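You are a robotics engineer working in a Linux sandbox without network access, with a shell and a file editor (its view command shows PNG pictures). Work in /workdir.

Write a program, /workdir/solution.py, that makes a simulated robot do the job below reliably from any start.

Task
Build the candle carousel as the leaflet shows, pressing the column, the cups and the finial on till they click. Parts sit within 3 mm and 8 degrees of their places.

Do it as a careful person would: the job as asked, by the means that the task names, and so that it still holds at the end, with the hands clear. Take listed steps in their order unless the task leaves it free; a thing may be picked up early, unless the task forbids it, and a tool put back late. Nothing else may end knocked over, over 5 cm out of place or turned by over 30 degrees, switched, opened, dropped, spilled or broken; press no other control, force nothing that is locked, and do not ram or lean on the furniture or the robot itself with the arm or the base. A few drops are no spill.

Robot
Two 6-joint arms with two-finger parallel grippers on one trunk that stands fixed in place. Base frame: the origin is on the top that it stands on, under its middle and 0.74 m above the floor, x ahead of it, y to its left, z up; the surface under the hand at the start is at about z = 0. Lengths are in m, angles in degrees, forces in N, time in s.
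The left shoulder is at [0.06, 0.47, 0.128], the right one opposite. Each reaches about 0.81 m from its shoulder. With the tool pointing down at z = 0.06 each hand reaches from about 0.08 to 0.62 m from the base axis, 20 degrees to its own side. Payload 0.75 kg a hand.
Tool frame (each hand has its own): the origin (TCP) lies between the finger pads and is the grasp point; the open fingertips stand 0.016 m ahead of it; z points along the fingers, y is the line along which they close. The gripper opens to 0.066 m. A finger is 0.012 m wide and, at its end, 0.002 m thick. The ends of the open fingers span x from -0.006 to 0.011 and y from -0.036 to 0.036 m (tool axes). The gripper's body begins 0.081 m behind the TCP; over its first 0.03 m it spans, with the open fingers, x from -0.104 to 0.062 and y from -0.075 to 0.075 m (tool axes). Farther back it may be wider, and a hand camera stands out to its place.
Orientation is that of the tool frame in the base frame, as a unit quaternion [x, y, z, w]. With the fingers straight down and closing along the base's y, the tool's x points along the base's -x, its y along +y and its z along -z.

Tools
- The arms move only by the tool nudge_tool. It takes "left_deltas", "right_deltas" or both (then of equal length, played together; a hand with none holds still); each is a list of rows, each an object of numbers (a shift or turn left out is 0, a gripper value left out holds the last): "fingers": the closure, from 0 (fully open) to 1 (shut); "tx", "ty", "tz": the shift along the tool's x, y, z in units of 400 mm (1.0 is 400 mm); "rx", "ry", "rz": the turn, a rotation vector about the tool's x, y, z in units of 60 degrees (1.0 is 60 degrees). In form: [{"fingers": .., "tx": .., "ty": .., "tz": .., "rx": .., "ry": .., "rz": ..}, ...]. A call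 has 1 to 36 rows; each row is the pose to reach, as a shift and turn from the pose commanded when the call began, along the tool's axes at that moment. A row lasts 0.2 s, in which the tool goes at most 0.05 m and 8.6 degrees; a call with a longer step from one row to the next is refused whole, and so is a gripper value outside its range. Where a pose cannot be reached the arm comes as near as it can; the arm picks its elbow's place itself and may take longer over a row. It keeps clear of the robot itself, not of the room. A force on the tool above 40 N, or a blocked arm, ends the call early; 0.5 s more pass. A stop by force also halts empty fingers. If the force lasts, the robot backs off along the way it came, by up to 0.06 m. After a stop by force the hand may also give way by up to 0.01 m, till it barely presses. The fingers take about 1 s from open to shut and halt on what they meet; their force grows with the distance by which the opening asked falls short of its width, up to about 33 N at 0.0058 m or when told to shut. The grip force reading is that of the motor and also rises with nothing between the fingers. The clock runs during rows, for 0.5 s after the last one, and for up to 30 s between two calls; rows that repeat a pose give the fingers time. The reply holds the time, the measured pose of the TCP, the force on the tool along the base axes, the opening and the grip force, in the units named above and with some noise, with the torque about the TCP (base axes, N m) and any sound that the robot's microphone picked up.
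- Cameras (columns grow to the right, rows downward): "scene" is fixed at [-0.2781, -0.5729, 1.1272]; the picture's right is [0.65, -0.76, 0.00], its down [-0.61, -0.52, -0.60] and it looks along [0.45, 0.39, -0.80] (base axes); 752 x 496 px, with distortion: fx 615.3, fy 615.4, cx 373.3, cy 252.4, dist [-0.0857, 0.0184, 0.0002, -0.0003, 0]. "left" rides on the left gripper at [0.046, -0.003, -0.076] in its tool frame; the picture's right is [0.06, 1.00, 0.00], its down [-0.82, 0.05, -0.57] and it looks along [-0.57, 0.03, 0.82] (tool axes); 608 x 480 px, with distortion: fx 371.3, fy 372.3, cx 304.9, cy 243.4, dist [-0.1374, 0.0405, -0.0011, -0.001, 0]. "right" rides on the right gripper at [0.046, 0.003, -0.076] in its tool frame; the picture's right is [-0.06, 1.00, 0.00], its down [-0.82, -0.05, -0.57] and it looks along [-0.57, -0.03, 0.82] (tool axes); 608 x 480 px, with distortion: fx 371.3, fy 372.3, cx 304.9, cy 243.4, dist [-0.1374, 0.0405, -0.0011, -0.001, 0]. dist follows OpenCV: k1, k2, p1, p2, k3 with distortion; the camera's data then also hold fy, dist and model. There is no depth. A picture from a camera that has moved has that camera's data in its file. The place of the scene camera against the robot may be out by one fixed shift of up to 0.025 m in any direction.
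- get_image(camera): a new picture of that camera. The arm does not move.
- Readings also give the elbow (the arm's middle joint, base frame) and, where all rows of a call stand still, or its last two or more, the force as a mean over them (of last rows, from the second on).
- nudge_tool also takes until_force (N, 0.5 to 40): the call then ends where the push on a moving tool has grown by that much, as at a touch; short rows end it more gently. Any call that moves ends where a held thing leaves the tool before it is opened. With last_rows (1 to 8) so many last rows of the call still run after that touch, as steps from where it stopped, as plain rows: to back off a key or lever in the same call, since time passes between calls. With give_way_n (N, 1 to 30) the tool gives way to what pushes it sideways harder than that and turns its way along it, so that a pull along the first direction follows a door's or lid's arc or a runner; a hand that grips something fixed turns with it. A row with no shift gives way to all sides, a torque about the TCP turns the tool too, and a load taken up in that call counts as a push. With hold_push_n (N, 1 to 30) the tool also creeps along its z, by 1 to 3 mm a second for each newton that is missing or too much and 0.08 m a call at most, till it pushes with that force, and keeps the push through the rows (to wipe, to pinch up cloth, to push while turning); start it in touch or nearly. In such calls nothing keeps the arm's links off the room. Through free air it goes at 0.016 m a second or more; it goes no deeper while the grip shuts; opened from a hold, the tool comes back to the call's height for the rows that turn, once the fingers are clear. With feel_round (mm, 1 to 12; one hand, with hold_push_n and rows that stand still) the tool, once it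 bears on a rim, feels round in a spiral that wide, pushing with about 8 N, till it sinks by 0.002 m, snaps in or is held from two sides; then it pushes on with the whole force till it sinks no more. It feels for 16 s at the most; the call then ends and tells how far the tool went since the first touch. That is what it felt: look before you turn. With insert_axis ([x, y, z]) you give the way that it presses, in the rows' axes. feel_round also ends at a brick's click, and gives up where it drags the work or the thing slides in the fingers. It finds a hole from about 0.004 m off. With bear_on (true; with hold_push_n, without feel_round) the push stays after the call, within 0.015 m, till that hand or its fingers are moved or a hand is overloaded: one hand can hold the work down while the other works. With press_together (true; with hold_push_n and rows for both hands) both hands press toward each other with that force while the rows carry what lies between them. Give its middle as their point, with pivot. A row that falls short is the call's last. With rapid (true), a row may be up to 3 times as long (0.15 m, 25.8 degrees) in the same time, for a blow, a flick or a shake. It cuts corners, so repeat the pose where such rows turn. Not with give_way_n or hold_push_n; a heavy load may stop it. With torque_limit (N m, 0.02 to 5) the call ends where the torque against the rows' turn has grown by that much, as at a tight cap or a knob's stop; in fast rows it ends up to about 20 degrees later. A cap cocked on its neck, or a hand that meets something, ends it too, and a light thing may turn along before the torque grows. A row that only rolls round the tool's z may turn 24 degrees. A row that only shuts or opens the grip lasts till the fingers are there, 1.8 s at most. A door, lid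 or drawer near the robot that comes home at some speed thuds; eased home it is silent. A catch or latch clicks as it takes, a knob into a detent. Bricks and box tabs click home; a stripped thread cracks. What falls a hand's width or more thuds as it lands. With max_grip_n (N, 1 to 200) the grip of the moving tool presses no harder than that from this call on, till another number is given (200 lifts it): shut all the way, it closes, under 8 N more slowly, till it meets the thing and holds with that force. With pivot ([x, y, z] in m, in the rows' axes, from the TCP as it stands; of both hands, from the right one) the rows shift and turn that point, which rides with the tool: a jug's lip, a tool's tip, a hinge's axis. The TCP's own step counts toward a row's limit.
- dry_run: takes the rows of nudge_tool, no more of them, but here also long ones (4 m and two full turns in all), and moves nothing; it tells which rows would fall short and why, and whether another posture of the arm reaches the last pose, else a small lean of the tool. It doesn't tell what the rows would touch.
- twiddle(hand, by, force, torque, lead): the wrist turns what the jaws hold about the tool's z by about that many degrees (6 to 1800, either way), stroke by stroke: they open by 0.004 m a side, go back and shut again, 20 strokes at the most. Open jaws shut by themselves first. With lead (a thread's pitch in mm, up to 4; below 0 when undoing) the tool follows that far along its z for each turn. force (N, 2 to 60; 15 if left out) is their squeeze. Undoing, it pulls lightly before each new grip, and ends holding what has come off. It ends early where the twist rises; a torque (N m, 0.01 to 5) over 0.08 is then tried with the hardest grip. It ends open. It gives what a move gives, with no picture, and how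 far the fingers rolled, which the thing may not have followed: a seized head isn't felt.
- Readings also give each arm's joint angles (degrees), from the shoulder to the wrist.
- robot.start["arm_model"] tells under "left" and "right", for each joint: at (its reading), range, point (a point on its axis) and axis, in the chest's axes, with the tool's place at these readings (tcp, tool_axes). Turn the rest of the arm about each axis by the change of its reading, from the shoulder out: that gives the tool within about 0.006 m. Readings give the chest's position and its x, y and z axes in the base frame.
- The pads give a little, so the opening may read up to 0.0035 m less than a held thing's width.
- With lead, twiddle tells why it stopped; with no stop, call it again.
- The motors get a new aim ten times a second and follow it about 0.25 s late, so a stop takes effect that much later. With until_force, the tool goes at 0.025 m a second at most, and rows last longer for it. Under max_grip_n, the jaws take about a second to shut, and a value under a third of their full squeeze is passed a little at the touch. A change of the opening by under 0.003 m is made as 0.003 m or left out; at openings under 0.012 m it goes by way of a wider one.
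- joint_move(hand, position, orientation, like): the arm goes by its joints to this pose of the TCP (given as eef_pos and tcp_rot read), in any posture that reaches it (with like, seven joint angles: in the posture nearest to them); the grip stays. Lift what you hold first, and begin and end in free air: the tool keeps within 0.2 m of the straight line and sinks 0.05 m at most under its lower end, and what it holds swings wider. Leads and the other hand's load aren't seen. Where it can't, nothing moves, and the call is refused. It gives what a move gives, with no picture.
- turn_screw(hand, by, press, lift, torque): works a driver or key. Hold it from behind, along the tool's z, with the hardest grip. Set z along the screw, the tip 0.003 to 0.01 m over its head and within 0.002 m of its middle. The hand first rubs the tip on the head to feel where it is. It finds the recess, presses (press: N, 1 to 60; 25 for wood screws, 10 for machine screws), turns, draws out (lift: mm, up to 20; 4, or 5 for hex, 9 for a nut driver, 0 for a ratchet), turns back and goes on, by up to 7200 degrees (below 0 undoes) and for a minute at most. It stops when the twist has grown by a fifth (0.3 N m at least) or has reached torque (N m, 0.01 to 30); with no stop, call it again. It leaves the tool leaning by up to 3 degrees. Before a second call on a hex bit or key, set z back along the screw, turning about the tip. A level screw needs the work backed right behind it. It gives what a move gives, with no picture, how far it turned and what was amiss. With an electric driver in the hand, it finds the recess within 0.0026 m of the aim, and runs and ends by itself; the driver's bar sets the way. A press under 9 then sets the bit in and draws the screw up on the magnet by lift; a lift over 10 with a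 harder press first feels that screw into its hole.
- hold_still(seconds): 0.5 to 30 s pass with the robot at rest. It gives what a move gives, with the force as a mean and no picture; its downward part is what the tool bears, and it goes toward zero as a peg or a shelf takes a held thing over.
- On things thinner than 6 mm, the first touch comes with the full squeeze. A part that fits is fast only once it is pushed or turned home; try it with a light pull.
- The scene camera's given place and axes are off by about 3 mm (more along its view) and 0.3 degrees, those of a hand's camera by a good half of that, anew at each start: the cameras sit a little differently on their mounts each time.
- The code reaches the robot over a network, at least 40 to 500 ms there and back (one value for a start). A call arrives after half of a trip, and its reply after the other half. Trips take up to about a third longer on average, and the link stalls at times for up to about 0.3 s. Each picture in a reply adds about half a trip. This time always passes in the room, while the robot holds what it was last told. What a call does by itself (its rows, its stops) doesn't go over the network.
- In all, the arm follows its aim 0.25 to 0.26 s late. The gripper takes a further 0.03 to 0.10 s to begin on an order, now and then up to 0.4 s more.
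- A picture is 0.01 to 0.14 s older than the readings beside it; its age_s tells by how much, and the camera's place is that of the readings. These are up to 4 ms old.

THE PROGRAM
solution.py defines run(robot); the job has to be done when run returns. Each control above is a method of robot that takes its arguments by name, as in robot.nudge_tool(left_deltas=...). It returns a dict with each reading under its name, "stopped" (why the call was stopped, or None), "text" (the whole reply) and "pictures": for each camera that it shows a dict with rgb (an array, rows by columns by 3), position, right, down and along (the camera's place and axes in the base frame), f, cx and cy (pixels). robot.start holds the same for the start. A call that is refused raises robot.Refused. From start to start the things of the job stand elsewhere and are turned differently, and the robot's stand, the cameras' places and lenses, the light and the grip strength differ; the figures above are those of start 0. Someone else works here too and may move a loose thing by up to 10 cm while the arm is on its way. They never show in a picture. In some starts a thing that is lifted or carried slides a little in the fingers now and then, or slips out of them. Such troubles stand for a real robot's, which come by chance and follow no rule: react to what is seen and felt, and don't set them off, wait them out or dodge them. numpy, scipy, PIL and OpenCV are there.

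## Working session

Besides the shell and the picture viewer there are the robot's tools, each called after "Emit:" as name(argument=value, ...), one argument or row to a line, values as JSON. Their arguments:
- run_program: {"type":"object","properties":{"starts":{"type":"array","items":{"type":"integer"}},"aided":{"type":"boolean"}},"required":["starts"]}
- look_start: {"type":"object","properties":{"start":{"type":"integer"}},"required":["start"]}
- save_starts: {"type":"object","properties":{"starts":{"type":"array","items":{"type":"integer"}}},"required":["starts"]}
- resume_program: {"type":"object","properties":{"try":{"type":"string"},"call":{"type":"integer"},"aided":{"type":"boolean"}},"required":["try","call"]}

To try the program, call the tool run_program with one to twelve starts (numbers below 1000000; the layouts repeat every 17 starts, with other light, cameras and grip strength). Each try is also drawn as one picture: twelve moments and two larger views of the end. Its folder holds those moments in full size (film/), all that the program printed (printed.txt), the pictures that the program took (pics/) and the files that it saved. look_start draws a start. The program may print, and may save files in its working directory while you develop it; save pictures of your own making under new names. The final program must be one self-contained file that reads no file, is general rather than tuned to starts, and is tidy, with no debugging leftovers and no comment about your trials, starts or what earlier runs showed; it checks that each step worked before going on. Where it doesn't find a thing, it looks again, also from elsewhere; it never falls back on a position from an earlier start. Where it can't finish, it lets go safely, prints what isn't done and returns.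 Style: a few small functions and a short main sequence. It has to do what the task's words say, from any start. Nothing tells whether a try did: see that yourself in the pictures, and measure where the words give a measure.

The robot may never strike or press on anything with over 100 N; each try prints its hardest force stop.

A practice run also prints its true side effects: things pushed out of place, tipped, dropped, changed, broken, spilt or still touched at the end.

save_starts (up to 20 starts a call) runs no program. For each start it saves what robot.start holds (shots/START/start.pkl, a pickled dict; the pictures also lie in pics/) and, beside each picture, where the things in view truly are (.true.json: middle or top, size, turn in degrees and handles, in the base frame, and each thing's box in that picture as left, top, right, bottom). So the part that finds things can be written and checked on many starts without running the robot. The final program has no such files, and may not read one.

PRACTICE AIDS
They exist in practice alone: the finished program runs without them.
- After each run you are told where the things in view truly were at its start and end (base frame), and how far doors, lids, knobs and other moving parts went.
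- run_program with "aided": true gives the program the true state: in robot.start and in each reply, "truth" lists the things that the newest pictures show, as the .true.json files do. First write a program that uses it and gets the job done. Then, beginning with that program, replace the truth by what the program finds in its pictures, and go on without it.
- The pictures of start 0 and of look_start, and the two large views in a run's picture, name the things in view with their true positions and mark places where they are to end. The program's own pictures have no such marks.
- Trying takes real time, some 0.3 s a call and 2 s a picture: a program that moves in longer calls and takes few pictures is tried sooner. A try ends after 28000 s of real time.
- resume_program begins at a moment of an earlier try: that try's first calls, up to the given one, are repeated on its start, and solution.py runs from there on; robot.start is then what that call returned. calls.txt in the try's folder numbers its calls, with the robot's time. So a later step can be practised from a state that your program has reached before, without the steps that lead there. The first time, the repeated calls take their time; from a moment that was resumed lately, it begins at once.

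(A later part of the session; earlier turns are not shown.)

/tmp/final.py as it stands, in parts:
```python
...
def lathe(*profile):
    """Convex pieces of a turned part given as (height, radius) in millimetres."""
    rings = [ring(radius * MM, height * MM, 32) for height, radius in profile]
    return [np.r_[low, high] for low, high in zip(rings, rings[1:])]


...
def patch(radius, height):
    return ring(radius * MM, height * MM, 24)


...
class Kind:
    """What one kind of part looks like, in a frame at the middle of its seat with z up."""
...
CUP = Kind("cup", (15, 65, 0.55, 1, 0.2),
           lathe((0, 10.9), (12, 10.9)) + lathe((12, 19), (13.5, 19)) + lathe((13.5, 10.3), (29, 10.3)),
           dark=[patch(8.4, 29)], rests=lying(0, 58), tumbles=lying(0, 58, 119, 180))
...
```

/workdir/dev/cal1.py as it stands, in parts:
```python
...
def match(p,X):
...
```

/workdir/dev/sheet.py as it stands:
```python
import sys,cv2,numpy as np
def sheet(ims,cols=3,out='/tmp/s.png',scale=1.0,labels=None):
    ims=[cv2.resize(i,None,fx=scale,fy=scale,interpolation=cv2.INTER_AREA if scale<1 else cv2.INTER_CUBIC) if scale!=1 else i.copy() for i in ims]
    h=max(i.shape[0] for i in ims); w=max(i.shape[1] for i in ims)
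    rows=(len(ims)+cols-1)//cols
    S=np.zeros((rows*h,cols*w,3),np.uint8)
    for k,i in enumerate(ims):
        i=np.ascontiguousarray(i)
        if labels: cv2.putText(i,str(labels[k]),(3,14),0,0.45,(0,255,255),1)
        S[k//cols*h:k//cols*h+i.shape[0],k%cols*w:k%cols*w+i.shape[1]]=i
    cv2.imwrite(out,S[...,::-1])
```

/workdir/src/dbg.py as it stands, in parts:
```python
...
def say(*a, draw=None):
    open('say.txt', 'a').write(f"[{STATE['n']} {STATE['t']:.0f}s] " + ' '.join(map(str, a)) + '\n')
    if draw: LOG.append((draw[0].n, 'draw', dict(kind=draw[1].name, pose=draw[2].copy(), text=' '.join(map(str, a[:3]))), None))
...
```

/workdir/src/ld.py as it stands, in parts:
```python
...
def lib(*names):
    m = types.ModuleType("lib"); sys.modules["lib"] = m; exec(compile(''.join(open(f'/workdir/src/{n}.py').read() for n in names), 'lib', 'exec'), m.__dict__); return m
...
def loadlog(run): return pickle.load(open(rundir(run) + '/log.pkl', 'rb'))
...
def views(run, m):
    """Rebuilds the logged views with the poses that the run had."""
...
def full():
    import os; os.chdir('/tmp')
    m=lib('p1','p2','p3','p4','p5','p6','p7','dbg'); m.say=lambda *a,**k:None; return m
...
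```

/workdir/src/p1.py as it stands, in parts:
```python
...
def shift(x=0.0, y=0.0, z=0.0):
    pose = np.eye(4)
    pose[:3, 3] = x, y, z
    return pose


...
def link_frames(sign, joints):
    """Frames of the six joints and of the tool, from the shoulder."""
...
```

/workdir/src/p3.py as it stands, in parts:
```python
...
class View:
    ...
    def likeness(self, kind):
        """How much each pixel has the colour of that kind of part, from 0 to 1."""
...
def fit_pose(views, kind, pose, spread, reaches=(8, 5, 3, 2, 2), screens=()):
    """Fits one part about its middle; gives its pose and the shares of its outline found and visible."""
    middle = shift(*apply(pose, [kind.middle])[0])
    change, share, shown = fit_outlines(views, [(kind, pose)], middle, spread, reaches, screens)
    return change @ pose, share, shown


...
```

View /workdir/runs/029_start406/film.png

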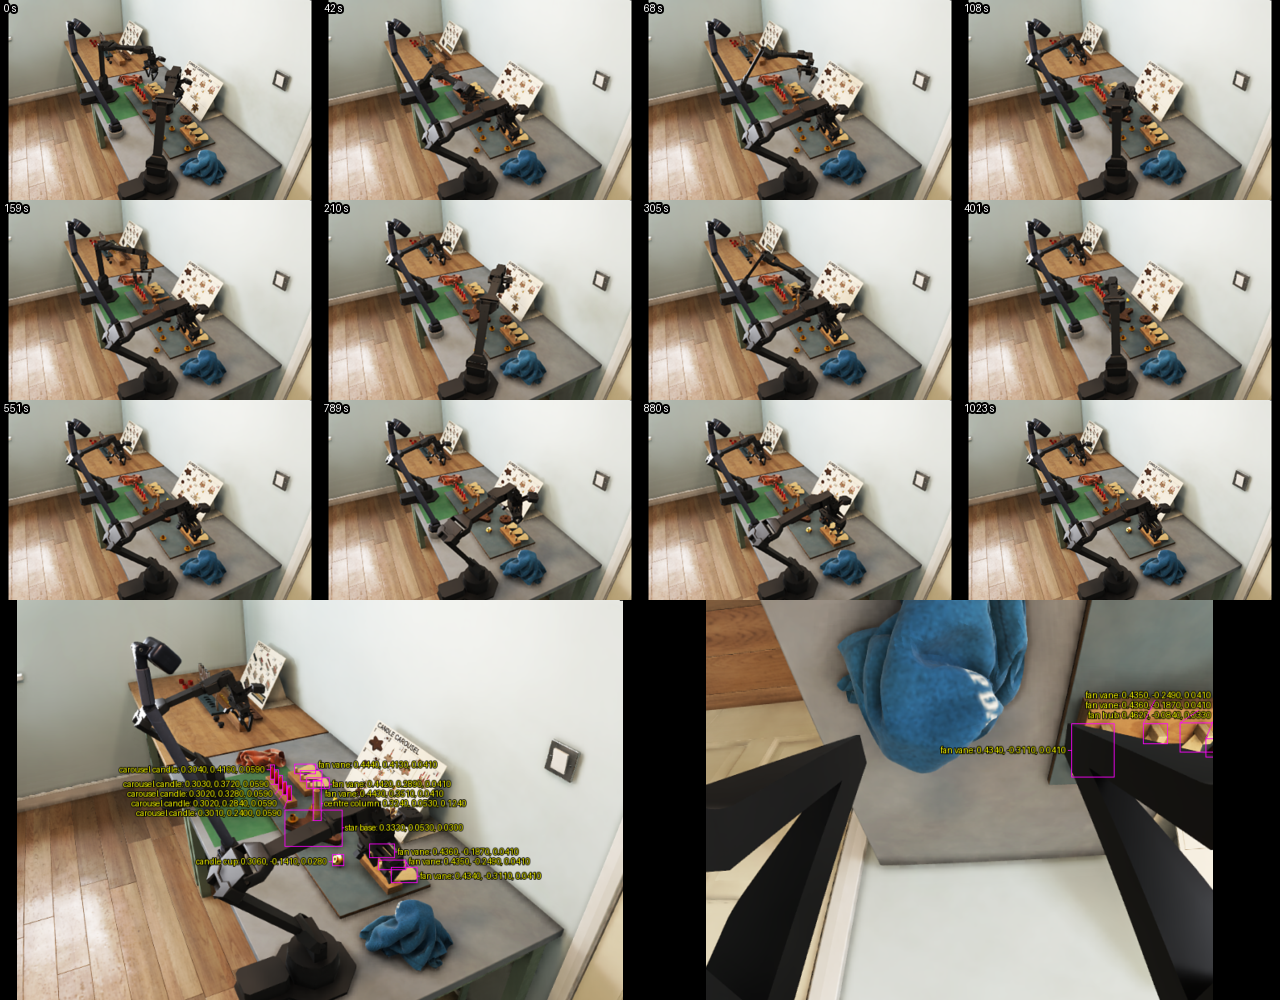

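```bash
cd /workdir; ./sy 029_start395 870 915 'down' | cut -c1-200 | head -30; cd src; OMP_NUM_THREADS=1 python - <<'E'
from ld import *
m=full()
L=loadlog('029_start395')
np.set_printoptions(precision=1,suppress=True)
for e in L:
    if 909<=e[0]<=914:
        if e[1]=='sent': print(e[0],e[2]['by'],'q',e[2]['q'],'aim',e[2]['aim'])
        if e[1]=='nudge_tool': print(e[0],e[3]['left_joint angles'],e[3]['left_eef_pos'],e[3]['stopped'])
d=[e[2] for e in L if e[1]=='checkpoint'][-1]
print(d['arms'][0]['errors'][:12], d['arms'][0]['zero'])
E
```

```text
871 end [1.4 1.6 13] 6.6 False
872 touch vane False [0.5 0.8]
874 hold vane 0.91 1 open 0.0109 [0 0.4 -0] [-0.3 -0 -0.1]
874 host hub 0.90 0.13 [-0.1 -0.1 0.1] [324 8.1 186] t0.2@153 y-1.2 1
875 hover [0 2.5] [0.3 0.9 27] [56 17 63 3.6 68 -1.8]
894 end [-0.4 -1.4 -2.3] 7.4 False
895 touch vane True [1.5 -1.1]
899 host hub 0.84 0.37 [-0.3 0.7 -0.1] [324 8.8 186] t0.9@-148 y-1.1 1
899 examine vane 0.94 0.91 [0.2 1.3 -1.4] 1.6
899 MOVE vane left from [399 246 39] t2.5@15 y-0.2 to [351 23 205] t1.7@27 y28 True lean 15
904 refit vane 0.90 [0.5 -0.2 -0.1] [399 246 39] t2.5@5 y-0.1
907 refit vane 0.91 [0 0.3 0.5] [399 246 39] t2.7@6 y-0.3
909 grasp err [-0.4 0.4 0.5] [-1.4, 0.3, -0.3] [25 13 104 18 58 -73]
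912 hold vane 0.93 1 open 0.0109 [0.2 0.2 -0.2] [-0.4 0.1 0.4]
912 to [351 23 205] t1.7@27 y28 True
914 hold vane 0.90 1 open 0.0109 [-0 -0 0.3] [-0 0.3 0.3]
914 host hub 0.81 0.33 [0.7 -1.3 0.2] [325 7.5 186] t0.8@-148 y-1.4 1
914 p, seats))
    ~~~~^^^^^^^^^^^^^^^^^^^^^^^^^^^^^^^
  File "solution.py", line 1494, in move
    deliver(shop, arm, [place])
    ~~~~~~~^^^^^^^^^^^^^^^^^^^^
  File "solution.py", line 1486, in deliver
    fit(shop, arm, place, spin, view) if place.host else lay_down(shop, arm, place, spin)
    ~~~^^^^^^^^^^^^^^^^^^^^^^^^^^^^^^
  File "solution.py", line 1450, in fit
    travel(arm, shop.relief(), arm.reach(shift(z=LIFT) @ seat.pose @ spin @ inv(arm.load.pose)))
    ~~~~~~^^^^^^^^^^^^^^^^^^^^^^^^^^^^^^^^^^^^^^^^^^^^^^^^^^^^^^^^^^^^^^^^^^^^^^^^^^^^^^^^^^^^^^
  File "solution.py", line 736, in travel
    path = subdivide(route, 1.5)
909 [25.9, 13.4, 0.0, 104.9, 17.6, 57.8, -71.5] [0.4054, 0.2451, 0.0715] None
909 correct q [ 25.8  13.5 104.7  18.2  58.9 -73.2] aim [ 26.   12.7 104.8  17.7  57.6 -71.6]
910 [25.9, 13.5, 0.0, 104.9, 17.7, 57.8, -71.5] [0.4054, 0.2448, 0.0715] None
911 [26.0, 9.7, 0.0, 101.0, 15.9, 64.4, -68.7] [0.4063, 0.2463, 0.115] None
911 follow q [ 25.8   9.8 100.9  16.7  65.4 -70.3] aim [ 26.4   8.1 100.5  16.   63.9 -68.4]
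913 [49.0, 40.2, 0.0, 15.0, 4.4, 112.4, -7.8] [0.3959, 0.0622, 0.2959] None
913 follow q [nan nan nan nan nan nan] aim [ 49.3  34.3  24.7   4.1 107.1  -7.7]
[-0.1  0.1 -0.   0.6  1.  -1.6 -0.  -0.   0.   0.  -0.   0. ] [-0.  0. -0.]
```

```bash
cd /workdir/src; OMP_NUM_THREADS=1 python - <<'E'
from ld import *
m=full()
np.set_printoptions(precision=1,suppress=True)
for run in ['029_start395','029_start403']:
  L=loadlog(run)
  cps=[e[2] for e in L if e[1]=='checkpoint']
  for k,side in enumerate(['left','right']):
    sign=-1 if side=='left' else 1
    print(run,side,'zero',cps[0]['arms'][k]['zero']*1000,'trim',cps[-1]['arms'][k]['trim'])
    rows=[]
    for e in L:
        if e[1]=='sent' and e[2]['side']==side and e[2]['by'] in('follow','correct') and np.isfinite(e[2]['q']).all():
            a=m.link_frames(sign,e[2]['aim'])[-1]; b=m.link_frames(sign,e[2]['ideal'])[-1]
            rows.append(np.r_[e[0],(a-b)[:3,3]*1000,e[2]['aim'][2],e[2]['q'][2]])
    rows=np.array(rows)
    for c in np.array_split(rows,5): print('  ',int(c[0,0]),np.median(c[:,1:4],0),'min elbow',c[:,4].min().round(1),c[:,5].min().round(1))
  R=[(e[0],e[3]['left_joint angles'],e[3]) for e in L if e[1]=='nudge_tool']
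  z=cps[0]['arms'][0]['zero']
  E=[]
  for n,q,r in R[::10]:
    q=np.delete(q,2); p=(m.shift(.06,.47,.128)@m.link_frames(-1,q)[-1])[:3,3]; E.append((np.array(r['left_eef_pos'])-z-p)*1000)
  print('read - fk',np.mean(E,0),np.std(E,0))
E
```

```text
029_start395 left zero [-0.9  0.3 -0. ] trim [ 0.  -0.5  0.6 -0.1 -0.5  0.1]
   2 [-0.3  0.1 -1.4] min elbow 24.1 24.1
   92 [ 0.4  0.1 -5.2] min elbow 53.6 54.6
   345 [-2.7  1.5 -2.6] min elbow 36.4 36.4
   531 [-2.8  1.1 -2.6] min elbow 40.4 38.8
   592 [-2.4  1.2 -3.8] min elbow 67.2 67.4
029_start395 right zero [-0.1 -1.6  0.5] trim [-0.1 -0.1  0.1  0.   0.  -0. ]
   4 [ 0.2 -0.6 -1.8] min elbow 23.4 23.0
   193 [-0.  -0.7 -3.1] min elbow 51.2 52.2
   379 [-0.3  0.4 -2.3] min elbow 35.1 36.2
   468 [ 0.2 -1.  -2.7] min elbow 36.1 38.2
   764 [ 0.6  0.7 -2.9] min elbow 36.4 37.2
read - fk [ 1.  -0.3  0. ] [0.2 0.2 0.3]
029_start403 left zero [-0.5 -0.8  0.4] trim [ 0.1 -0.   0.   0.   0.1  0.2]
   2 [-0.2  0.4 -0.8] min elbow 23.6 23.7
   151 [-1.1 -0.8 -3.2] min elbow 42.8 43.3
   474 [-0.4 -0.1 -3. ] min elbow 46.8 48.0
   600 [-0.7  1.5 -0.6] min elbow 50.8 51.7
   955 [-0.6 -1.6 -2.4] min elbow 35.1 36.0
029_start403 right zero [ 1.5 -0.6  0.7] trim [ 0.   0.2  0.  -0.   0.   0. ]
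   4 [-0.1 -0.7 -1.5] min elbow 25.7 24.5
   216 [-1.2 -0.2 -2.8] min elbow 49.7 50.5
   384 [-0.2  0.7 -2.1] min elbow 40.4 43.2
   638 [ 1.5  1.3 -2.4] min elbow 59.8 61.4
   739 [-0.2  1.2 -3. ] min elbow 28.7 28.5
read - fk [ 0.6  0.7 -0.4] [0.2 0.2 0.3]
```

```bash
cd /workdir/src; OMP_NUM_THREADS=1 python - <<'E'
from ld import *
m=full()
np.set_printoptions(precision=1,suppress=True)
L=loadlog('029_start395')
for e in L:
    if e[0]<400 and e[1]=='sent' and e[2]['side']=='left' and e[2]['by'] in('follow',):
        a=m.link_frames(-1,e[2]['aim'])[-1]; b=m.link_frames(-1,e[2]['ideal'])[-1]
        if e[0]>60: print(e[0],(a-b)[:3,3]*1000,e[2]['aim']-e[2]['ideal'],e[2]['q'])
    if e[1]=='joint_move': print(e[0],'JM',e[2]['hand'])
for e in L:
    if e[1]=='checkpoint': print(e[0],e[2]['arms'][0]['trim'],e[2]['arms'][1]['trim'])
E
grep NOTE /workdir/runs/029_start395/say.txt | grep -v snap | cut -c1-250 | head
```

```text
1 JM left
3 JM right
72 [ 1.2 -1.7 -1. ] [-0.   0.6 -0.7 -0.8  0.5  1.4] [ 45.    4.1 116.   68.1  31.9  90.1]
75 [-2.7  2.4 -1.4] [-0.5 -0.4  0.4 -0.3  0.3 -0.6] [  0.2 -45.3 120.1   0.2  89.8   0.3]
76 JM left
77 [ 0.6 -2.7  2.6] [ 0.   0.5 -1.   0.2  0.4  0.3] [ 56.4   1.3  90.   19.5  72.7 128.1]
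79 [ 2.3 -3.2 -4.3] [ 0.1  0.8 -0.4  0.1 -0.4  0.4] [ 42.6  19.2  64.4   7.4  72.5 162.1]
82 [-1.1  1.8  1.7] [-0.1 -0.5  0.2  0.1  0.1 -0.1] [ 42.1  -0.1  90.9  21.5 102.4  59.3]
84 [ 1.   0.1 -1.8] [-0.1  0.2  0.   0.1 -0.1  0.1] [ 23.8  11.4  76.2  23.1  82.2 113.1]
86 [-1.6  2.1 -0.9] [-0.3 -0.4  0.6  0.   0.  -0.4] [ 22.9 -13.6 105.1  15.8 107.7  40.1]
89 [ 3.7  0.7 -0.4] [-0.2  0.5 -0.5  0.2 -0.2  0.2] [  6.5  -0.3  91.5  23.6  80.2 109.3]
92 [-2.3  1.2 -1.9] [-0.5 -0.3  0.4  0.1  0.3 -0.4] [  0.2 -45.5 120.1  -0.2  89.8   0.1]
93 JM right
105 [ 0.1 -1.1 -4.8] [ 0.1  0.5 -0.1  0.1 -0.3  0.3] [ 50.5  43.1  58.7 -32.3  91.4 113.4]
109 [0.6 2.7 5.2] [-0.3 -0.8  0.4  0.2  0.   0.2] [ 48.3  43.2  64.1 -32.3  85.7 114.7]
112 [-1.2  3.5 -7.6] [-0.3  0.7  0.3  0.4  0.2 -0.2] [ 47.3  43.5  66.5 -32.8  82.7 115.2]
115 [ 2.2 -0.6  9.3] [-0.2 -0.9 -0.4  0.2 -0.  -0.4] [ 47.   40.9  63.7 -32.4  87.3 112.4]
118 [ 0.5 -0.2 -6. ] [-0.1  0.9 -0.1  0.2  0.2  0.1] [31.5 24.9 82.2 46.3 91.9 64.4]
120 [ 1.3 -3.2 -2.8] [ 0.1  1.  -1.1  0.3  0.1  0.4] [41.  39.7 63.3 58.7 91.1 73.5]
121 [ 1.   0.2 -8.1] [-0.1  1.   0.   0.2  0.1 -0.1] [40.7 40.6 64.5 58.8 90.1 71.6]
147 [ 2.5  0.3 -5.6] [-0.2  0.8 -0.3 -0.  -0.   0. ] [35.7 42.1 60.5 57.6 94.8 70.1]
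151 [-0.8  0.9  0.2] [-0.1 -0.  -0.1 -0.2  0.3  0. ] [ -0.2 -45.7 120.6   0.1  89.6  -0.4]
165 [ 0.6 -2.2 -0.8] [ 0.3  0.2  0.   0.2 -0.5  0.3] [ 31.4  -7.7 102.6  52.7  62.1 104.8]
168 [-0.4 -0.3 -4. ] [ 0.6 -0.2  0.9 -0.5 -0.5  0.5] [ -0.9 -45.5 119.6   0.4  90.6  -0.8]
330 [-1.6 -1.8 -7.3] [ 0.2  0.9 -0.3  0.1 -0.2  0.4] [78.5 40.5 54.6 -0.  83.9 19.9]
334 [-2.9 -0.2 -8.7] [ 0.3  1.2 -0.5  0.2  0.4  0.1] [78.7 41.6 59.6 -0.7 78.4 20.2]
337 [  1.2   3.3 -10.1] [-0.3  0.9  0.2  0.3  0.2 -0.2] [78.5 43.3 60.2 -0.3 76.1 20.5]
340 [ 2.5  0.  10.1] [-0.3 -1.4  0.7  0.  -0.7 -0.4] [78.4 42.4 54.8 -0.1 82.8 20.7]
343 [ 1.1  2.4 -8. ] [-0.2  0.8  0.2 -0.1  0.1  0.3] [ 54.1  29.5  67.   -3.9  90.4 150.2]
345 [ 0.5  1.5 -6.8] [-0.3  0.7  0.1  0.3  0.1 -0.1] [ 54.   30.   70.4  -3.1  84.4 150.7]
346 [-2.   0.9 -6.4] [ 0.1  0.5  0.4  0.1 -0.1 -0.4] [ 54.3  31.1  72.5  -3.   81.3 150.7]
366 [-1.3 -2.8  8.6] [ 0.3 -0.6 -0.6  0.1  0.2 -0.3] [ 54.8  30.6  66.8  -3.6  87.1 150.7]
369 [-3.8  1.6 -2.8] [-0.9 -0.7  0.8  0.4  0.1 -1. ] [  0.6 -44.9 119.7  -0.3  89.9   0.7]
386 JM right
395 [-3.1 -2.   0.9] [ 0.5 -0.3  0.3  0.3 -0.4  0.2] [ 31.2  -7.1 102.3  52.5  62.  105.1]
398 [-3.6  3.2 -4.6] [-1.5 -0.9  1.2  0.4 -0.3 -1.5] [  1.2 -44.7 119.3  -0.5  90.3   1.3]
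102 [0. 0. 0. 0. 0. 0.] [0. 0. 0. 0. 0. 0.]
149 [ 0.  -0.   0.   0.1 -0.  -0.1] [0. 0. 0. 0. 0. 0.]
155 [ 0.  -0.   0.   0.1 -0.  -0.1] [0. 0. 0. 0. 0. 0.]
173 [ 0.  -0.   0.   0.1 -0.  -0.1] [0. 0. 0. 0. 0. 0.]
216 [ 0.  -0.   0.   0.1 -0.  -0.1] [ 0.  0.  0. -0.  0.  0.]
262 [ 0.  -0.   0.   0.1 -0.  -0.1] [-0.1 -0.1  0.   0.  -0.  -0.1]
326 [ 0.  -0.   0.   0.1 -0.  -0.1] [-0.1 -0.1 -0.1  0.1 -0.  -0.1]
367 [ 0.   0.1  0.  -0.  -0.1  0. ] [-0.1 -0.1 -0.1  0.1 -0.  -0.1]
383 [ 0.   0.1  0.  -0.  -0.1  0. ] [-0.1 -0.1 -0.1 -0.  -0.  -0.1]
406 [ 0.   0.1  0.  -0.  -0.1  0. ] [-0.1 -0.1 -0.1 -0.  -0.  -0.1]
446 [ 0.   0.1  0.  -0.  -0.1  0. ] [-0.1 -0.1 -0.1  0.   0.   0.1]
488 [ 0.   0.1  0.  -0.  -0.1  0. ] [-0.1  0.3 -0.1 -0.   0.1  0.1]
533 [ 0.  -0.3  0.6 -0.1 -0.5  0.3] [-0.1  0.3 -0.1 -0.   0.1  0.1]
575 [ 0.  -0.4  0.6 -0.1 -0.5  0.3] [-0.1  0.3 -0.1 -0.   0.1  0.1]
620 [ 0.  -0.5  0.6 -0.  -0.4  0.2] [-0.1  0.3 -0.1 -0.   0.1  0.1]
661 [ 0.  -0.5  0.6 -0.1 -0.5  0.1] [-0.1  0.3 -0.1 -0.   0.1  0.1]
707 [ 0.  -0.5  0.6 -0.1 -0.5  0.1] [-0.1  0.2 -0.1  0.1 -0.1 -0. ]
752 [ 0.  -0.5  0.6 -0.1 -0.5  0.1] [-0.1 -0.   0.   0.  -0.  -0. ]
814 [ 0.  -0.5  0.6 -0.1 -0.5  0.1] [-0.1 -0.1  0.   0.   0.1 -0.1]
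899 [ 0.  -0.5  0.6 -0.1 -0.5  0.1] [-0.1 -0.1  0.1  0.   0.  -0. ]
[383 635s] NOTE nudge_tool stopped in row 8 (right hand): the held thing left the tool; the commanded pose is now the measured one ['stopped in row 8 (right hand): the held thing left the tool; the commanded pose is now the measured one']
```

```bash
cd /workdir; ./sy 029_start403 735 860 'down' | cut -c1-130 | head -60; ./st 029 vane | grep -v col
```

```text
735 end [-0.5 0.3 15] 4.2 False
736 touch vane False [-0 0.7]
738 hold vane 0.82 1 open 0.0096 [-0.7 -0.1 1.9] [-0.6 -1.3 -0.8]
738 host hub 0.94 0.04 [-0.1 -0.2 0] [333 12 184] t1.6@13 y3.9 1
740 hover [0 -1.5] [-0 0.1 27] [54 22 63 27 62 -44]
749 end [1.8 0.6 13] 9.0 False
750 touch vane False [1 0.2]
752 hold vane 0.76 1 open 0.0096 [-0.1 -0.1 1] [-0.4 -0 -0.6]
752 host hub 0.97 0.03 [-0.1 -0.3 0.3] [333 12 184] t1.4@10 y5.3 1
753 hover [-1.5 -1.5] [0.8 -0.2 27] [54 23 60 27 65 -45]
764 end [0.8 0.6 14] 6.9 False
765 touch vane False [0.5 -0.3]
767 hold vane 0.67 40 open 0.0096 [0.1 -0 -0.2] [0.3 0.6 -0.1]
767 host hub 0.94 0.04 [-0.2 -0.5 0.8] [333 12 185] t1.3@32 y4.9 1
768 hover [0 2.5] [0.4 -0.8 25] [53 23 60 29 64 -47]
776 end [1.1 1.7 14] 7.7 False
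777 touch vane False [0.1 -0]
779 hold vane 0.68 40 open 0.0096 [0 -0.1 0] [0.2 -0 -0]
779 host hub 0.94 0.04 [-0.1 -0.6 0.4] [332 11 185] t1.4@32 y6.0 1
780 hover [-2 0.5] [-0.1 -0.4 27] [53 23 61 31 65 -49]
789 end [0.4 0.9 13] 8.7 False
790 touch vane False [-0.1 0.4]
792 hold vane 0.77 1 open 0.0096 [-0.1 -0.1 0.5] [-0.5 -0.5 -0.3]
792 host hub 0.97 0.03 [0.2 -0.1 -0.1] [333 11 185] t1.9@53 y5.1 1
796 hover [2 1] [0.2 0.8 25] [53 24 59 29 66 -46]
812 end [-0 -0.9 -1.6] 7.0 False
813 touch vane True [-0.2 -0.1]
817 host hub 0.77 0.23 [0.7 -0.7 0.6] [333 10 186] t2.1@84 y2.8 1
817 examine vane 0.76 0.71 [2.6 -0.1 -0.7] 0.9
817 MOVE vane right from [410 -351 42] t3.1@21 y-0.2 to [335 -19 205] t0.6@-56 y-87 True lean 30
820 refit vane 0.93 [1.9 0.4 -1.3] [412 -350 40] t2.6@6 y0.2
823 refit vane 0.86 [0.1 0.8 -1] [412 -349 39] t2.2@13 y-0.2
828 grasp err [0.3 -0.4 1.6] [1.9, 0.2, -1.4] [3 10 113 34 61 -104]
831 hold vane 0.96 1 open 0.0108 [0.7 -0.3 -0.8] [0.6 0 -0.3]
831 to [335 -19 205] t0.6@-56 y-87 True
834 hold vane 0.89 1 open 0.0108 [0.3 0 -0.6] [0.2 -0.1 -0.2]
834 host hub 0.81 0.53 [1.4 2.2 0.6] [335 12 186] t2.1@95 y3.0 1
837 hold vane 0.86 1 open 0.0108 [-0 0 -0.1] [0.1 -0.1 -0.2]
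837 host hub 0.77 0.29 [-1.7 -0.5 -0.7] [333 12 186] t2.3@83 y2.9 1
838 hover [0 0] [1 -0.3 26] [68 23 55 -26 85 65]
854 end [-0.6 -0.6 -3.4] 8.5 False
855 touch vane True [-1 0]
859 host hub 0.80 0.57 [0.6 0.9 -0.2] [334 13 186] t2.7@-92 y0.8 1
859 examine vane 0.95 0.86 [0.2 1.6 -1.6] 1.4
859 MOVE vane left from [408 311 40] t3.2@13 y0.1 to [307 -3.6 203] t4.6@-120 y-149 True lean 30
391 861 False [3.3, -0.8, 15.3, 10.9] False
392 864 False [-0.8, 0.6, 10.9, 4.5] False
392 961 False [-0.9, -1.4, 13.2, 7.7] False
394 691 False [-1.1, -0.2, 12.4, 4.7] False
394 707 False [-0.4, 1.2, 11.6, 2.3] False
394 726 False [0.0, 0.2, 13.3, 2.0] False
395 789 False [0.2, -0.1, 12.5, 3.8] False
395 843 False [-0.5, -0.8, 10.8, 5.5] False
395 858 False [-0.9, -0.4, 11.1, 5.5] False
395 872 False [1.4, 1.6, 13.2, 6.6] False
398 911 False [-0.1, -0.4, 11.6, 6.0] False
398 963 False [-0.2, 0.1, 11.9, 6.9] False
401 795 False [-0.8, 0.5, 11.7, 3.9] False
402 735 False [-0.6, 1.0, 11.2, 3.6] False
403 736 False [-0.5, 0.3, 15.6, 4.2] False
403 750 False [1.8, 0.6, 13.9, 9.0] False
403 765 False [0.8, 0.6, 14.8, 6.9] False
403 777 False [1.1, 1.7, 14.3, 7.7] False
403 790 False [0.4, 0.9, 13.8, 8.7] False
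404 712 False [-0.7, -0.0, 12.0, 5.3] False
cup 59 of 65 xy rms 1.1 z [-5.4 -3.1 -0.7  0.9  2.1] F [13.1 17.9 23.4]
candle 55 of 56 xy rms 1.1 z [-3.5 -1.3 -0.3  1.3  3. ] F [ 1.4  8.9 15.3]
hub 11 of 11 xy rms 0.9 z [-1.5 -1.5 -0.9 -0.3  1. ] F [ 3.3  6.3 10.5]
vane 64 of 84 xy rms 1.7 z [-4.  -3.1 -1.8 -0.6  1.5] F [ 3.   6.8 10.4]
finial 10 of 13 xy rms 0.8 z [0.7 1.1 2.  2.8 3.3] F [3.8 8.3 9.7]
```

```bash
cd /workdir; python - <<'E'
import re,glob,collections,numpy as np
S=collections.defaultdict(list)
for d in sorted(glob.glob('/workdir/runs/02[579]*')):
    for l in open(d+'/say.txt'):
        m=re.match(r'\[(\d+) \d+s\] refit (\w+) ([\d.]+)',l)
        if m: S[m[2]].append((float(m[3]),d[-3:]+'@'+m[1]))
for k,v in S.items(): print(k,len(v),[f'{a}:{b}' for a,b in sorted(v) if a<0.8][:40])
E
for r in 390 392 395 397 404; do grep -B3 -A14 'a cup is not where' runs/029_start$r/say.txt | grep -E 'MOVE|refit|search' | cut -c1-130; echo; done
```

```text
column 77 []
finial 179 ['0.58:370@1687', '0.6:403@175', '0.74:404@1043', '0.77:403@995']
cup 391 ['0.0:364@150', '0.0:390@324', '0.0:392@422', '0.0:404@309', '0.01:360@195', '0.04:380@456', '0.31:397@229', '0.32:380@218', '0.45:363@345', '0.46:379@342', '0.51:395@155', '0.55:381@193', '0.56:369@184', '0.56:381@153', '0.57:361@195', '0.57:386@189', '0.57:392@190', '0.57:403@185', '0.58:397@186', '0.6:363@182', '0.6:375@180', '0.6:380@181', '0.61:368@311', '0.62:392@187', '0.63:368@284', '0.63:375@177', '0.63:397@183', '0.64:358@188', '0.64:369@181', '0.64:401@187', '0.65:379@192', '0.65:380@178', '0.65:381@190', '0.65:391@294', '0.65:391@297', '0.66:358@185', '0.66:363@179', '0.66:364@475', '0.66:367@186', '0.66:386@186']
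candle 351 ['0.43:368@637', '0.61:368@707', '0.66:368@704', '0.71:368@658', '0.71:368@745', '0.74:368@748', '0.75:368@661', '0.79:386@409']
hub 72 ['0.75:402@632', '0.76:389@588', '0.76:395@669', '0.78:389@585', '0.78:395@666', '0.79:382@669']
vane 446 ['0.0:359@1003', '0.0:359@1024', '0.0:359@1045', '0.0:359@1066', '0.0:359@1085', '0.0:359@934', '0.0:359@957', '0.0:359@982', '0.0:364@1087', '0.0:364@1112', '0.0:364@1135', '0.0:364@1158', '0.0:364@1180', '0.0:364@1201', '0.0:364@1226', '0.0:364@1245', '0.18:363@1114', '0.18:386@1016', '0.29:363@973', '0.37:386@904', '0.55:380@1097', '0.63:380@1094', '0.78:392@935']
[320 535s] MOVE cup right from [ 340.6 -274.3   13.2] t0.6@-66 y-65.5 to [354.6 -65.1  36.4] t0.1@92 y0.6 True lean 0
[324 542s] refit cup 0.00 [0. 0. 0.] [ 340.6 -274.3   13.2] t0.6@-66 y-65.5
[339 575s] search [ 0.3 -0.3  0. ] 0 ['cup'] []
[341 579s] search [ 0.3 -0.3  0. ] 3 ['cup'] []
[343 582s] search [ 0.4 -0.3  0. ] 0 ['cup'] []
[345 587s] search [ 0.2 -0.3  0. ] 0 ['cup'] []
[347 590s] search [ 0.4 -0.2  0. ] 0 ['cup'] []
[349 596s] search [ 0.2 -0.2  0. ] 0 [] ['[ 269.7 -232.1   12.9] t0.4@159 y159.1']
[349 596s] MOVE cup right from [ 327.6 -210.8   13.4] t1.2@68 y67.7 to [262.  -36.5  34.4] t0.1@-10 y0.4 True lean 0
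[353 607s] refit cup 0.96 [0.7 1.8 1.4] [ 328.3 -209.    14.8] t0.6@109 y67.6
[356 610s] refit cup 0.94 [-0.2  0.2 -0.2] [ 328.1 -208.8   14.6] t0.6@105 y109.4

[418 674s] MOVE cup right from [ 289.7 -218.6   12.9] t0.6@133 y132.7 to [354.6 -75.8  35. ] t0.1@5 y-0.5 True lean 0
[422 682s] refit cup 0.00 [0. 0. 0.] [ 289.7 -218.6   12.9] t0.6@133 y132.7
[440 724s] search [ 0.3 -0.2  0. ] 0 [] ['[ 266.5 -288.6   14.8] t0.2@4 y4.4']
[442 730s] search [ 0.3 -0.2  0. ] 3 [] ['[ 266.6 -288.7   14.9] t0.2@90 y89.8']
[442 730s] MOVE cup right from [ 266.6 -288.7   14.9] t0.2@90 y89.8 to [351.5 -74.2  36.1] t0.1@-156 y-1.2 True lean 0
[446 740s] refit cup 1.00 [ 0.2 -0.2 -0.2] [ 266.8 -288.9   14.7] t0.6@162 y90.5
[449 743s] refit cup 1.00 [ 0.1  0.1 -0.4] [ 266.9 -288.8   14.2] t0.7@158 y161.1

[149 293s] MOVE cup right from [ 329.  -389.1   16.2] t64.7@-100 y-99.6 to [408.3   8.6  34. ] t0.0@-116 y-0.2 True lean 30
[155 308s] refit cup 0.51 [-1.5 -2.7 -3.7] [ 327.5 -391.7   12.4] t62.4@-98 y-98.2
[171 348s] search [ 0.3 -0.4  0. ] 0 [] ['[ 326.7 -395.3    8.4] t44.0@-93 y-93.1']
[173 353s] search [ 0.3 -0.4  0. ] 3 [] ['[ 326.6 -395.3    8.1] t43.4@-94 y-93.8']
[173 353s] MOVE cup right from [ 377.6 -162.2   13.2] t0.5@-70 y-70.2 to [408.5   8.6  33.2] t0.1@-57 y-0.1 True lean 30
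[176 360s] refit cup 0.86 [ 0.2 -0.8 -1.3] [ 377.8 -163.    12. ] t0.5@-103 y-70.6
[179 363s] refit cup 0.76 [-0.3  0.2  0.3] [ 377.5 -162.9   12.3] t0.5@-104 y-103.7

[223 384s] MOVE cup left from [165.9  21.1   9.2] t46.8@-53 y-52.6 to [263.2 159.1  35.1] t0.0@-161 y-1.0 True lean 30
[229 397s] refit cup 0.31 [-0.8  1.4  0.1] [165.1  22.4   9.3] t42.3@-53 y-52.9
[240 418s] search [ 0.2 -0.   0. ] 0 ['cup'] []
[243 425s] search [ 0.2 -0.   0. ] 3 ['cup'] []
[247 436s] search [0.2 0.  0. ] 0 ['cup'] []
[250 447s] search [ 0.2 -0.1  0. ] 0 [] ['[169.9  15.8   0.9] t0.3@158 y157.6']
[250 447s] MOVE cup right from [ 325.5 -259.2   12.8] t0.4@-154 y-154.1 to [355.7  28.5  33.7] t0.1@-169 y-0.0 True lean 15
[254 456s] refit cup 0.97 [0.9 0.1 0.3] [ 326.4 -259.2   13.1] t0.5@-177 y-153.7
[257 459s] refit cup 0.95 [-0.4 -0.2  0.9] [ 326.  -259.4   14. ] t0.2@159 y-176.3

[304 508s] MOVE cup left from [163.1 -62.1  -1.6] t0.6@121 y121.2 to [354.5  84.6  34.5] t0.3@-178 y-0.6 True lean 0
[309 519s] refit cup 0.00 [0. 0. 0.] [163.1 -62.1  -1.6] t0.6@121 y121.2
[322 546s] search [ 0.2 -0.1  0. ] 0 [] ['[ 182.2 -152.9    4.3] t0.6@38 y38.3']
[325 553s] search [ 0.2 -0.1  0. ] 3 [] ['[ 182.5 -152.8    4.9] t0.5@86 y86.0']
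[325 553s] MOVE cup left from [ 182.5 -152.8    4.9] t0.5@86 y86.0 to [353.9  84.7  34.7] t0.2@-162 y-0.6 True lean 30
[330 568s] refit cup 0.85 [ 0.8 -1.7 -3.6] [ 183.3 -154.5    1.3] t0.5@-97 y86.0
[333 571s] refit cup 0.76 [ 0.1 -0.2 -0.1] [ 183.4 -154.7    1.3] t0.6@-98 y-96.3
```

```bash
cd /workdir/src; cat dr.py pk.py; for x in "029_start392 183 200" "029_start403 180 195" "029_start397 180 195" "027_start386 183 198" "029_start391 290 305"; do ../sy $x '' 'MOVE|refit|hold' | head -4 | cut -c1-120; done
```

```text
"""dr.py run n1 n2 ... : zoomed overlays of the fits logged for these pictures (suffix f = full picture)"""
from ld import *
import os
m=lib('p1','p2','p3')
K={k.name:k for k in vars(m).values() if isinstance(k,m.Kind)}
ims=[];run=None
for a in sys.argv[1:]:
    if '_' in a: run=a; L=loadlog(run); V=views(run,m); continue
    full=a.endswith('f'); n=int(a.rstrip('f')); v=V.n(n)
    D=[e[2] for e in L if e[1]=='draw' and e[0]==n]
    if full or not D:
        im=v.rgb.copy()
        for d in D: overlay(m,v,K[d['kind']],d['pose'],im)
        out=[(cv2.resize(im,(410,320),interpolation=cv2.INTER_AREA),'')]
    else:
        out=[]
        for d in D:
            k=K[d['kind']]; c=m.apply(d['pose'],[k.middle])[0]; half=np.linalg.norm(k.corners-k.middle,axis=1).max()*1.25
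            out.append((zoom(m,v,[(k,d['pose'])],c,half,320),d['text']))
    for im,t in out:
        im=np.ascontiguousarray(im); cv2.putText(im,f"{run[-7:]} {n} {t}"[:46],(3,12),0,0.4,(0,255,255),1,cv2.LINE_AA); ims.append(im)
rows=[[]]
for im in ims:
    if sum(i.shape[1] for i in rows[-1])+im.shape[1]>1290: rows.append([])
    rows[-1].append(im)
W=max(sum(i.shape[1] for i in r) for r in rows)
out=np.vstack([np.pad(np.hstack(r),((0,0),(0,W-sum(i.shape[1] for i in r)),(0,0))) for r in rows])
if os.path.exists('/tmp/a.png'): os.remove('/tmp/a.png')
cv2.imwrite('/tmp/a.png',out[...,::-1])
"""pk.py run n.. : zoom on the foot of the held part, with the latest host fit"""
from ld import *
import os
m=lib('p1','p2','p3'); K={k.name:k for k in vars(m).values() if isinstance(k,m.Kind)}; ims=[]; half=float(os.environ.get('H',.02)); S=int(os.environ.get('S',320))
for a in sys.argv[1:]:
    if '_' in a: run=a; L=loadlog(run); V=views(run,m); continue
    n=int(a); v=V.n(n); D=[e[2] for e in L if e[1]=='draw' and e[0]<=n]
    d=[x for x in D if x['text'].startswith(('pic','hold'))][-1]; h=[x for x in D if x['text'].startswith('host')][-1]
    k=K[d['kind']]; c=m.apply(d['pose'],[[0,0,k.corners[:,2].min()-float(os.environ.get('Z',0))]])[0]
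    im=zoom(m,v,[] if os.environ.get('RAW') else [(k,d['pose']),(K[h['kind']],h['pose'])],c,half,S); cv2.putText(im,f"{run[-7:]} {n}",(3,12),0,0.4,(0,255,255),1,cv2.LINE_AA); ims.append(im)
per=1280//S; ims+=[ims[0]*0]*(-len(ims)%per if len(ims)>per else 0)
if os.path.exists('/tmp/a.png'): os.remove('/tmp/a.png')
cv2.imwrite('/tmp/a.png',np.vstack([np.hstack(ims[i:i+per]) for i in range(0,len(ims),per)])[...,::-1])
187 refit cup 0.62 [1.1 -0.2 0.6] [174 -212 1] t1.1@-113 y113
190 refit cup 0.57 [0.3 0.8 0.5] [174 -211 1.5] t1.1@-118 y-113
196 hold cup 0.59 40 open 0.0184 [1.8 -0.1 -1.4] [0.1 1.7 -0.1]
199 hold cup 0.61 40 open 0.0184 [0.2 -0.3 -0.5] [0.3 -0.4 -0.3]
182 refit cup 0.67 [0.4 0.9 1.4] [221 -329 16] t66@-178 y-179
185 refit cup 0.57 [0.3 -0.5 -1.8] [221 -330 14] t65@-180 y-179
193 hold cup 0.61 40 open 0.0184 [0.8 -0 -2.1] [0 0.5 -0]
183 refit cup 0.63 [-1.2 -1.5 -1.3] [200 -179 14] t61@173 y174
186 refit cup 0.58 [0.1 0.1 -1] [200 -179 13] t61@173 y173
192 hold cup 0.57 40 open 0.0183 [0.6 0 -0.8] [-0 0.9 0]
195 hold cup 0.62 40 open 0.0183 [-0.4 -0 1.8] [0 -0.2 -0]
186 refit cup 0.66 0.79 [-0.2 0.2 1] [222 -330 14] t66@-178 y179
189 refit cup 0.57 0.77 [0.2 -0.2 -0.4] [222 -330 14] t66@-179 y-179
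195 hold cup 0.59 0.26 40 open 0.0183 [-0.6 -0 -0.5] [-0 0.1 0.1]
198 hold cup 0.60 0.30 40 open 0.0183 [-0.3 0 1.2] [-0.2 -0.4 0.2]
290 MOVE cup right from [252 -219 12] t0.1@6 y6.4 to [356 39 33] t0.1@-10 y0.2 True lean 45
294 refit cup 0.65 [-1.5 -0.4 0.3] [251 -219 12] t1.4@1 y6.3
297 refit cup 0.65 [1.8 0.3 -1.1] [253 -219 11] t1.4@17 y0.2
304 hold cup 0.62 40 open 0.0182 [1.5 0 -2.4] [-0 1.2 0]
```

```bash
cd /workdir/src; OMP_NUM_THREADS=1 python dr.py 029_start392 190 196 029_start403 185 193 029_start397 186 029_start391 297 029_start395 155 027_start381 193
```

```text
(no output)
```

View /tmp/a.png

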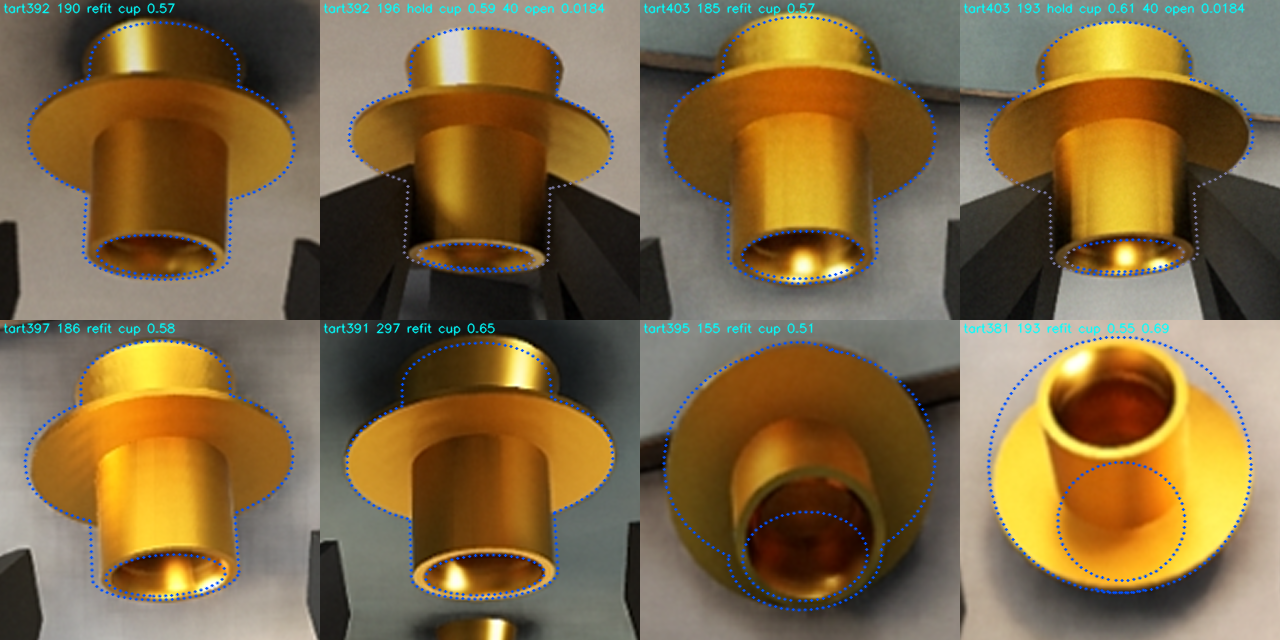

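```bash
cd /workdir/src; cat > t43.py <<'E'
"""refines the cup's dimensions on logged close views"""
from ld import *
import re
m=lib('p1','p2','p3'); rng=np.random.default_rng(0)
data=[]
for d in sorted(glob.glob('/workdir/runs/02[79]*')):
    run=d.split('/')[-1]; L=loadlog(run); V=views(run,m)
    D=[(e[0],e[2]) for e in L if e[1]=='draw' and e[2]['kind']=='cup' and e[2]['text'].startswith('refit')]
    for n,x in D[1::2]:
        s=float(x['text'].split()[2])
        if s>0.56 and (s<0.8 or rng.random()<0.15): data.append((run,V.n(n),x['pose'],s))
print(len(data))
def kind(p):
    fr,fh,dr,dt,br,top,hr=p
    return m.Kind('cup',m.CUP.colour,m.lathe((0,fr),(fh,fr))+m.lathe((fh,dr),(fh+dt,dr))+m.lathe((fh+dt,br),(top,br)),dark=[m.patch(hr,top)])
def score(p,show=False):
    k=kind(p); S=[];Z=[]
    for run,v,pose,s in data:
        v.likenesses[k]=v.likeness(m.CUP)
        P,sh,_=m.fit_pose([v],k,pose,m.FAMILIAR,(6,4,3,2,2)); S.append(sh); Z.append((P-pose)[2,3]*1000); del v.likenesses[k]
    if show: print(np.round(S,2),np.round(Z,1))
    return np.mean(S)
p=np.array([10.9,12,19,1.5,10.3,29,8.4]); best=score(p,True); print(best)
for step in (0.4,0.4,0.2):
    for i in (0,1,3,4,5,6):
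        for sg in (1,-1):
            moved=False
            while True:
                q=p.copy(); q[i]+=sg*step*(2 if i in(1,5) else 1); s=score(q)
                if s>best+0.001: p,best,moved=q,s,True
                else: break
            if moved: break
    print(p,best,flush=True)
score(p,True)
E
OMP_NUM_THREADS=1 timeout 570 python t43.py
```

```text
42
[0.76 0.96 0.93 0.62 0.77 0.73 0.65 0.75 0.94 0.97 0.6  0.94 0.95 0.73 0.76 0.75 0.76 0.73 0.97 0.59 0.78 0.76 0.77 0.96 0.71 0.59 0.98 0.57 0.79 0.94 0.86 0.5  0.94 0.64 0.73 0.7  0.55 0.93 0.75 0.85 0.75 0.95] [-0.4 -0.7 -0.3  0.1 -0.1 -0.2 -0.1 -0.6 -0.2  0.1  0.6 -0.4  0.  -0.2 -0.6 -0.2 -0.2 -0.5  0.1  0.4  0.  -0.2 -0.7  0.2 -0.3  0.6  0.1 -0.2  0.1 -0.3 -0.2  0.2 -0.2  0.1 -0.1  0.8  1.7  0.  -0.9 -0.5  0.   0.3]
0.7814254569220416
[12.1 12.  19.   1.5  9.9 29.   8.4] 0.9244144599926527
[12.1 12.  19.   1.5  9.9 29.   8.4] 0.9244144599926527
[12.1 12.  19.   1.3  9.9 29.   8.4] 0.925491120219169
[0.93 0.96 0.93 0.95 0.93 0.89 0.86 1.   0.95 0.97 0.95 0.94 0.95 0.93 0.85 0.91 0.9  0.91 0.97 0.95 0.9  0.89 0.96 0.96 0.88 0.88 0.98 0.92 0.91 0.94 0.88 0.93 0.94 0.92 0.8  0.96 0.97 0.93 0.93 0.91 0.93 0.95] [-0.1 -0.6 -0.1  0.4  0.1  0.   0.2 -0.2  0.1  0.2 -1.8 -0.2  0.1  0.1 -0.1  0.2  0.1 -1.5  0.2 -2.2  0.3  0.1 -0.6  0.3  0.   0.3  0.2 -0.   0.5 -0.2  0.2 -2.8  0.2  0.4  0.2 -1.1 -0.7  0.1 -0.8 -0.2 -0.3  0.4]
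```

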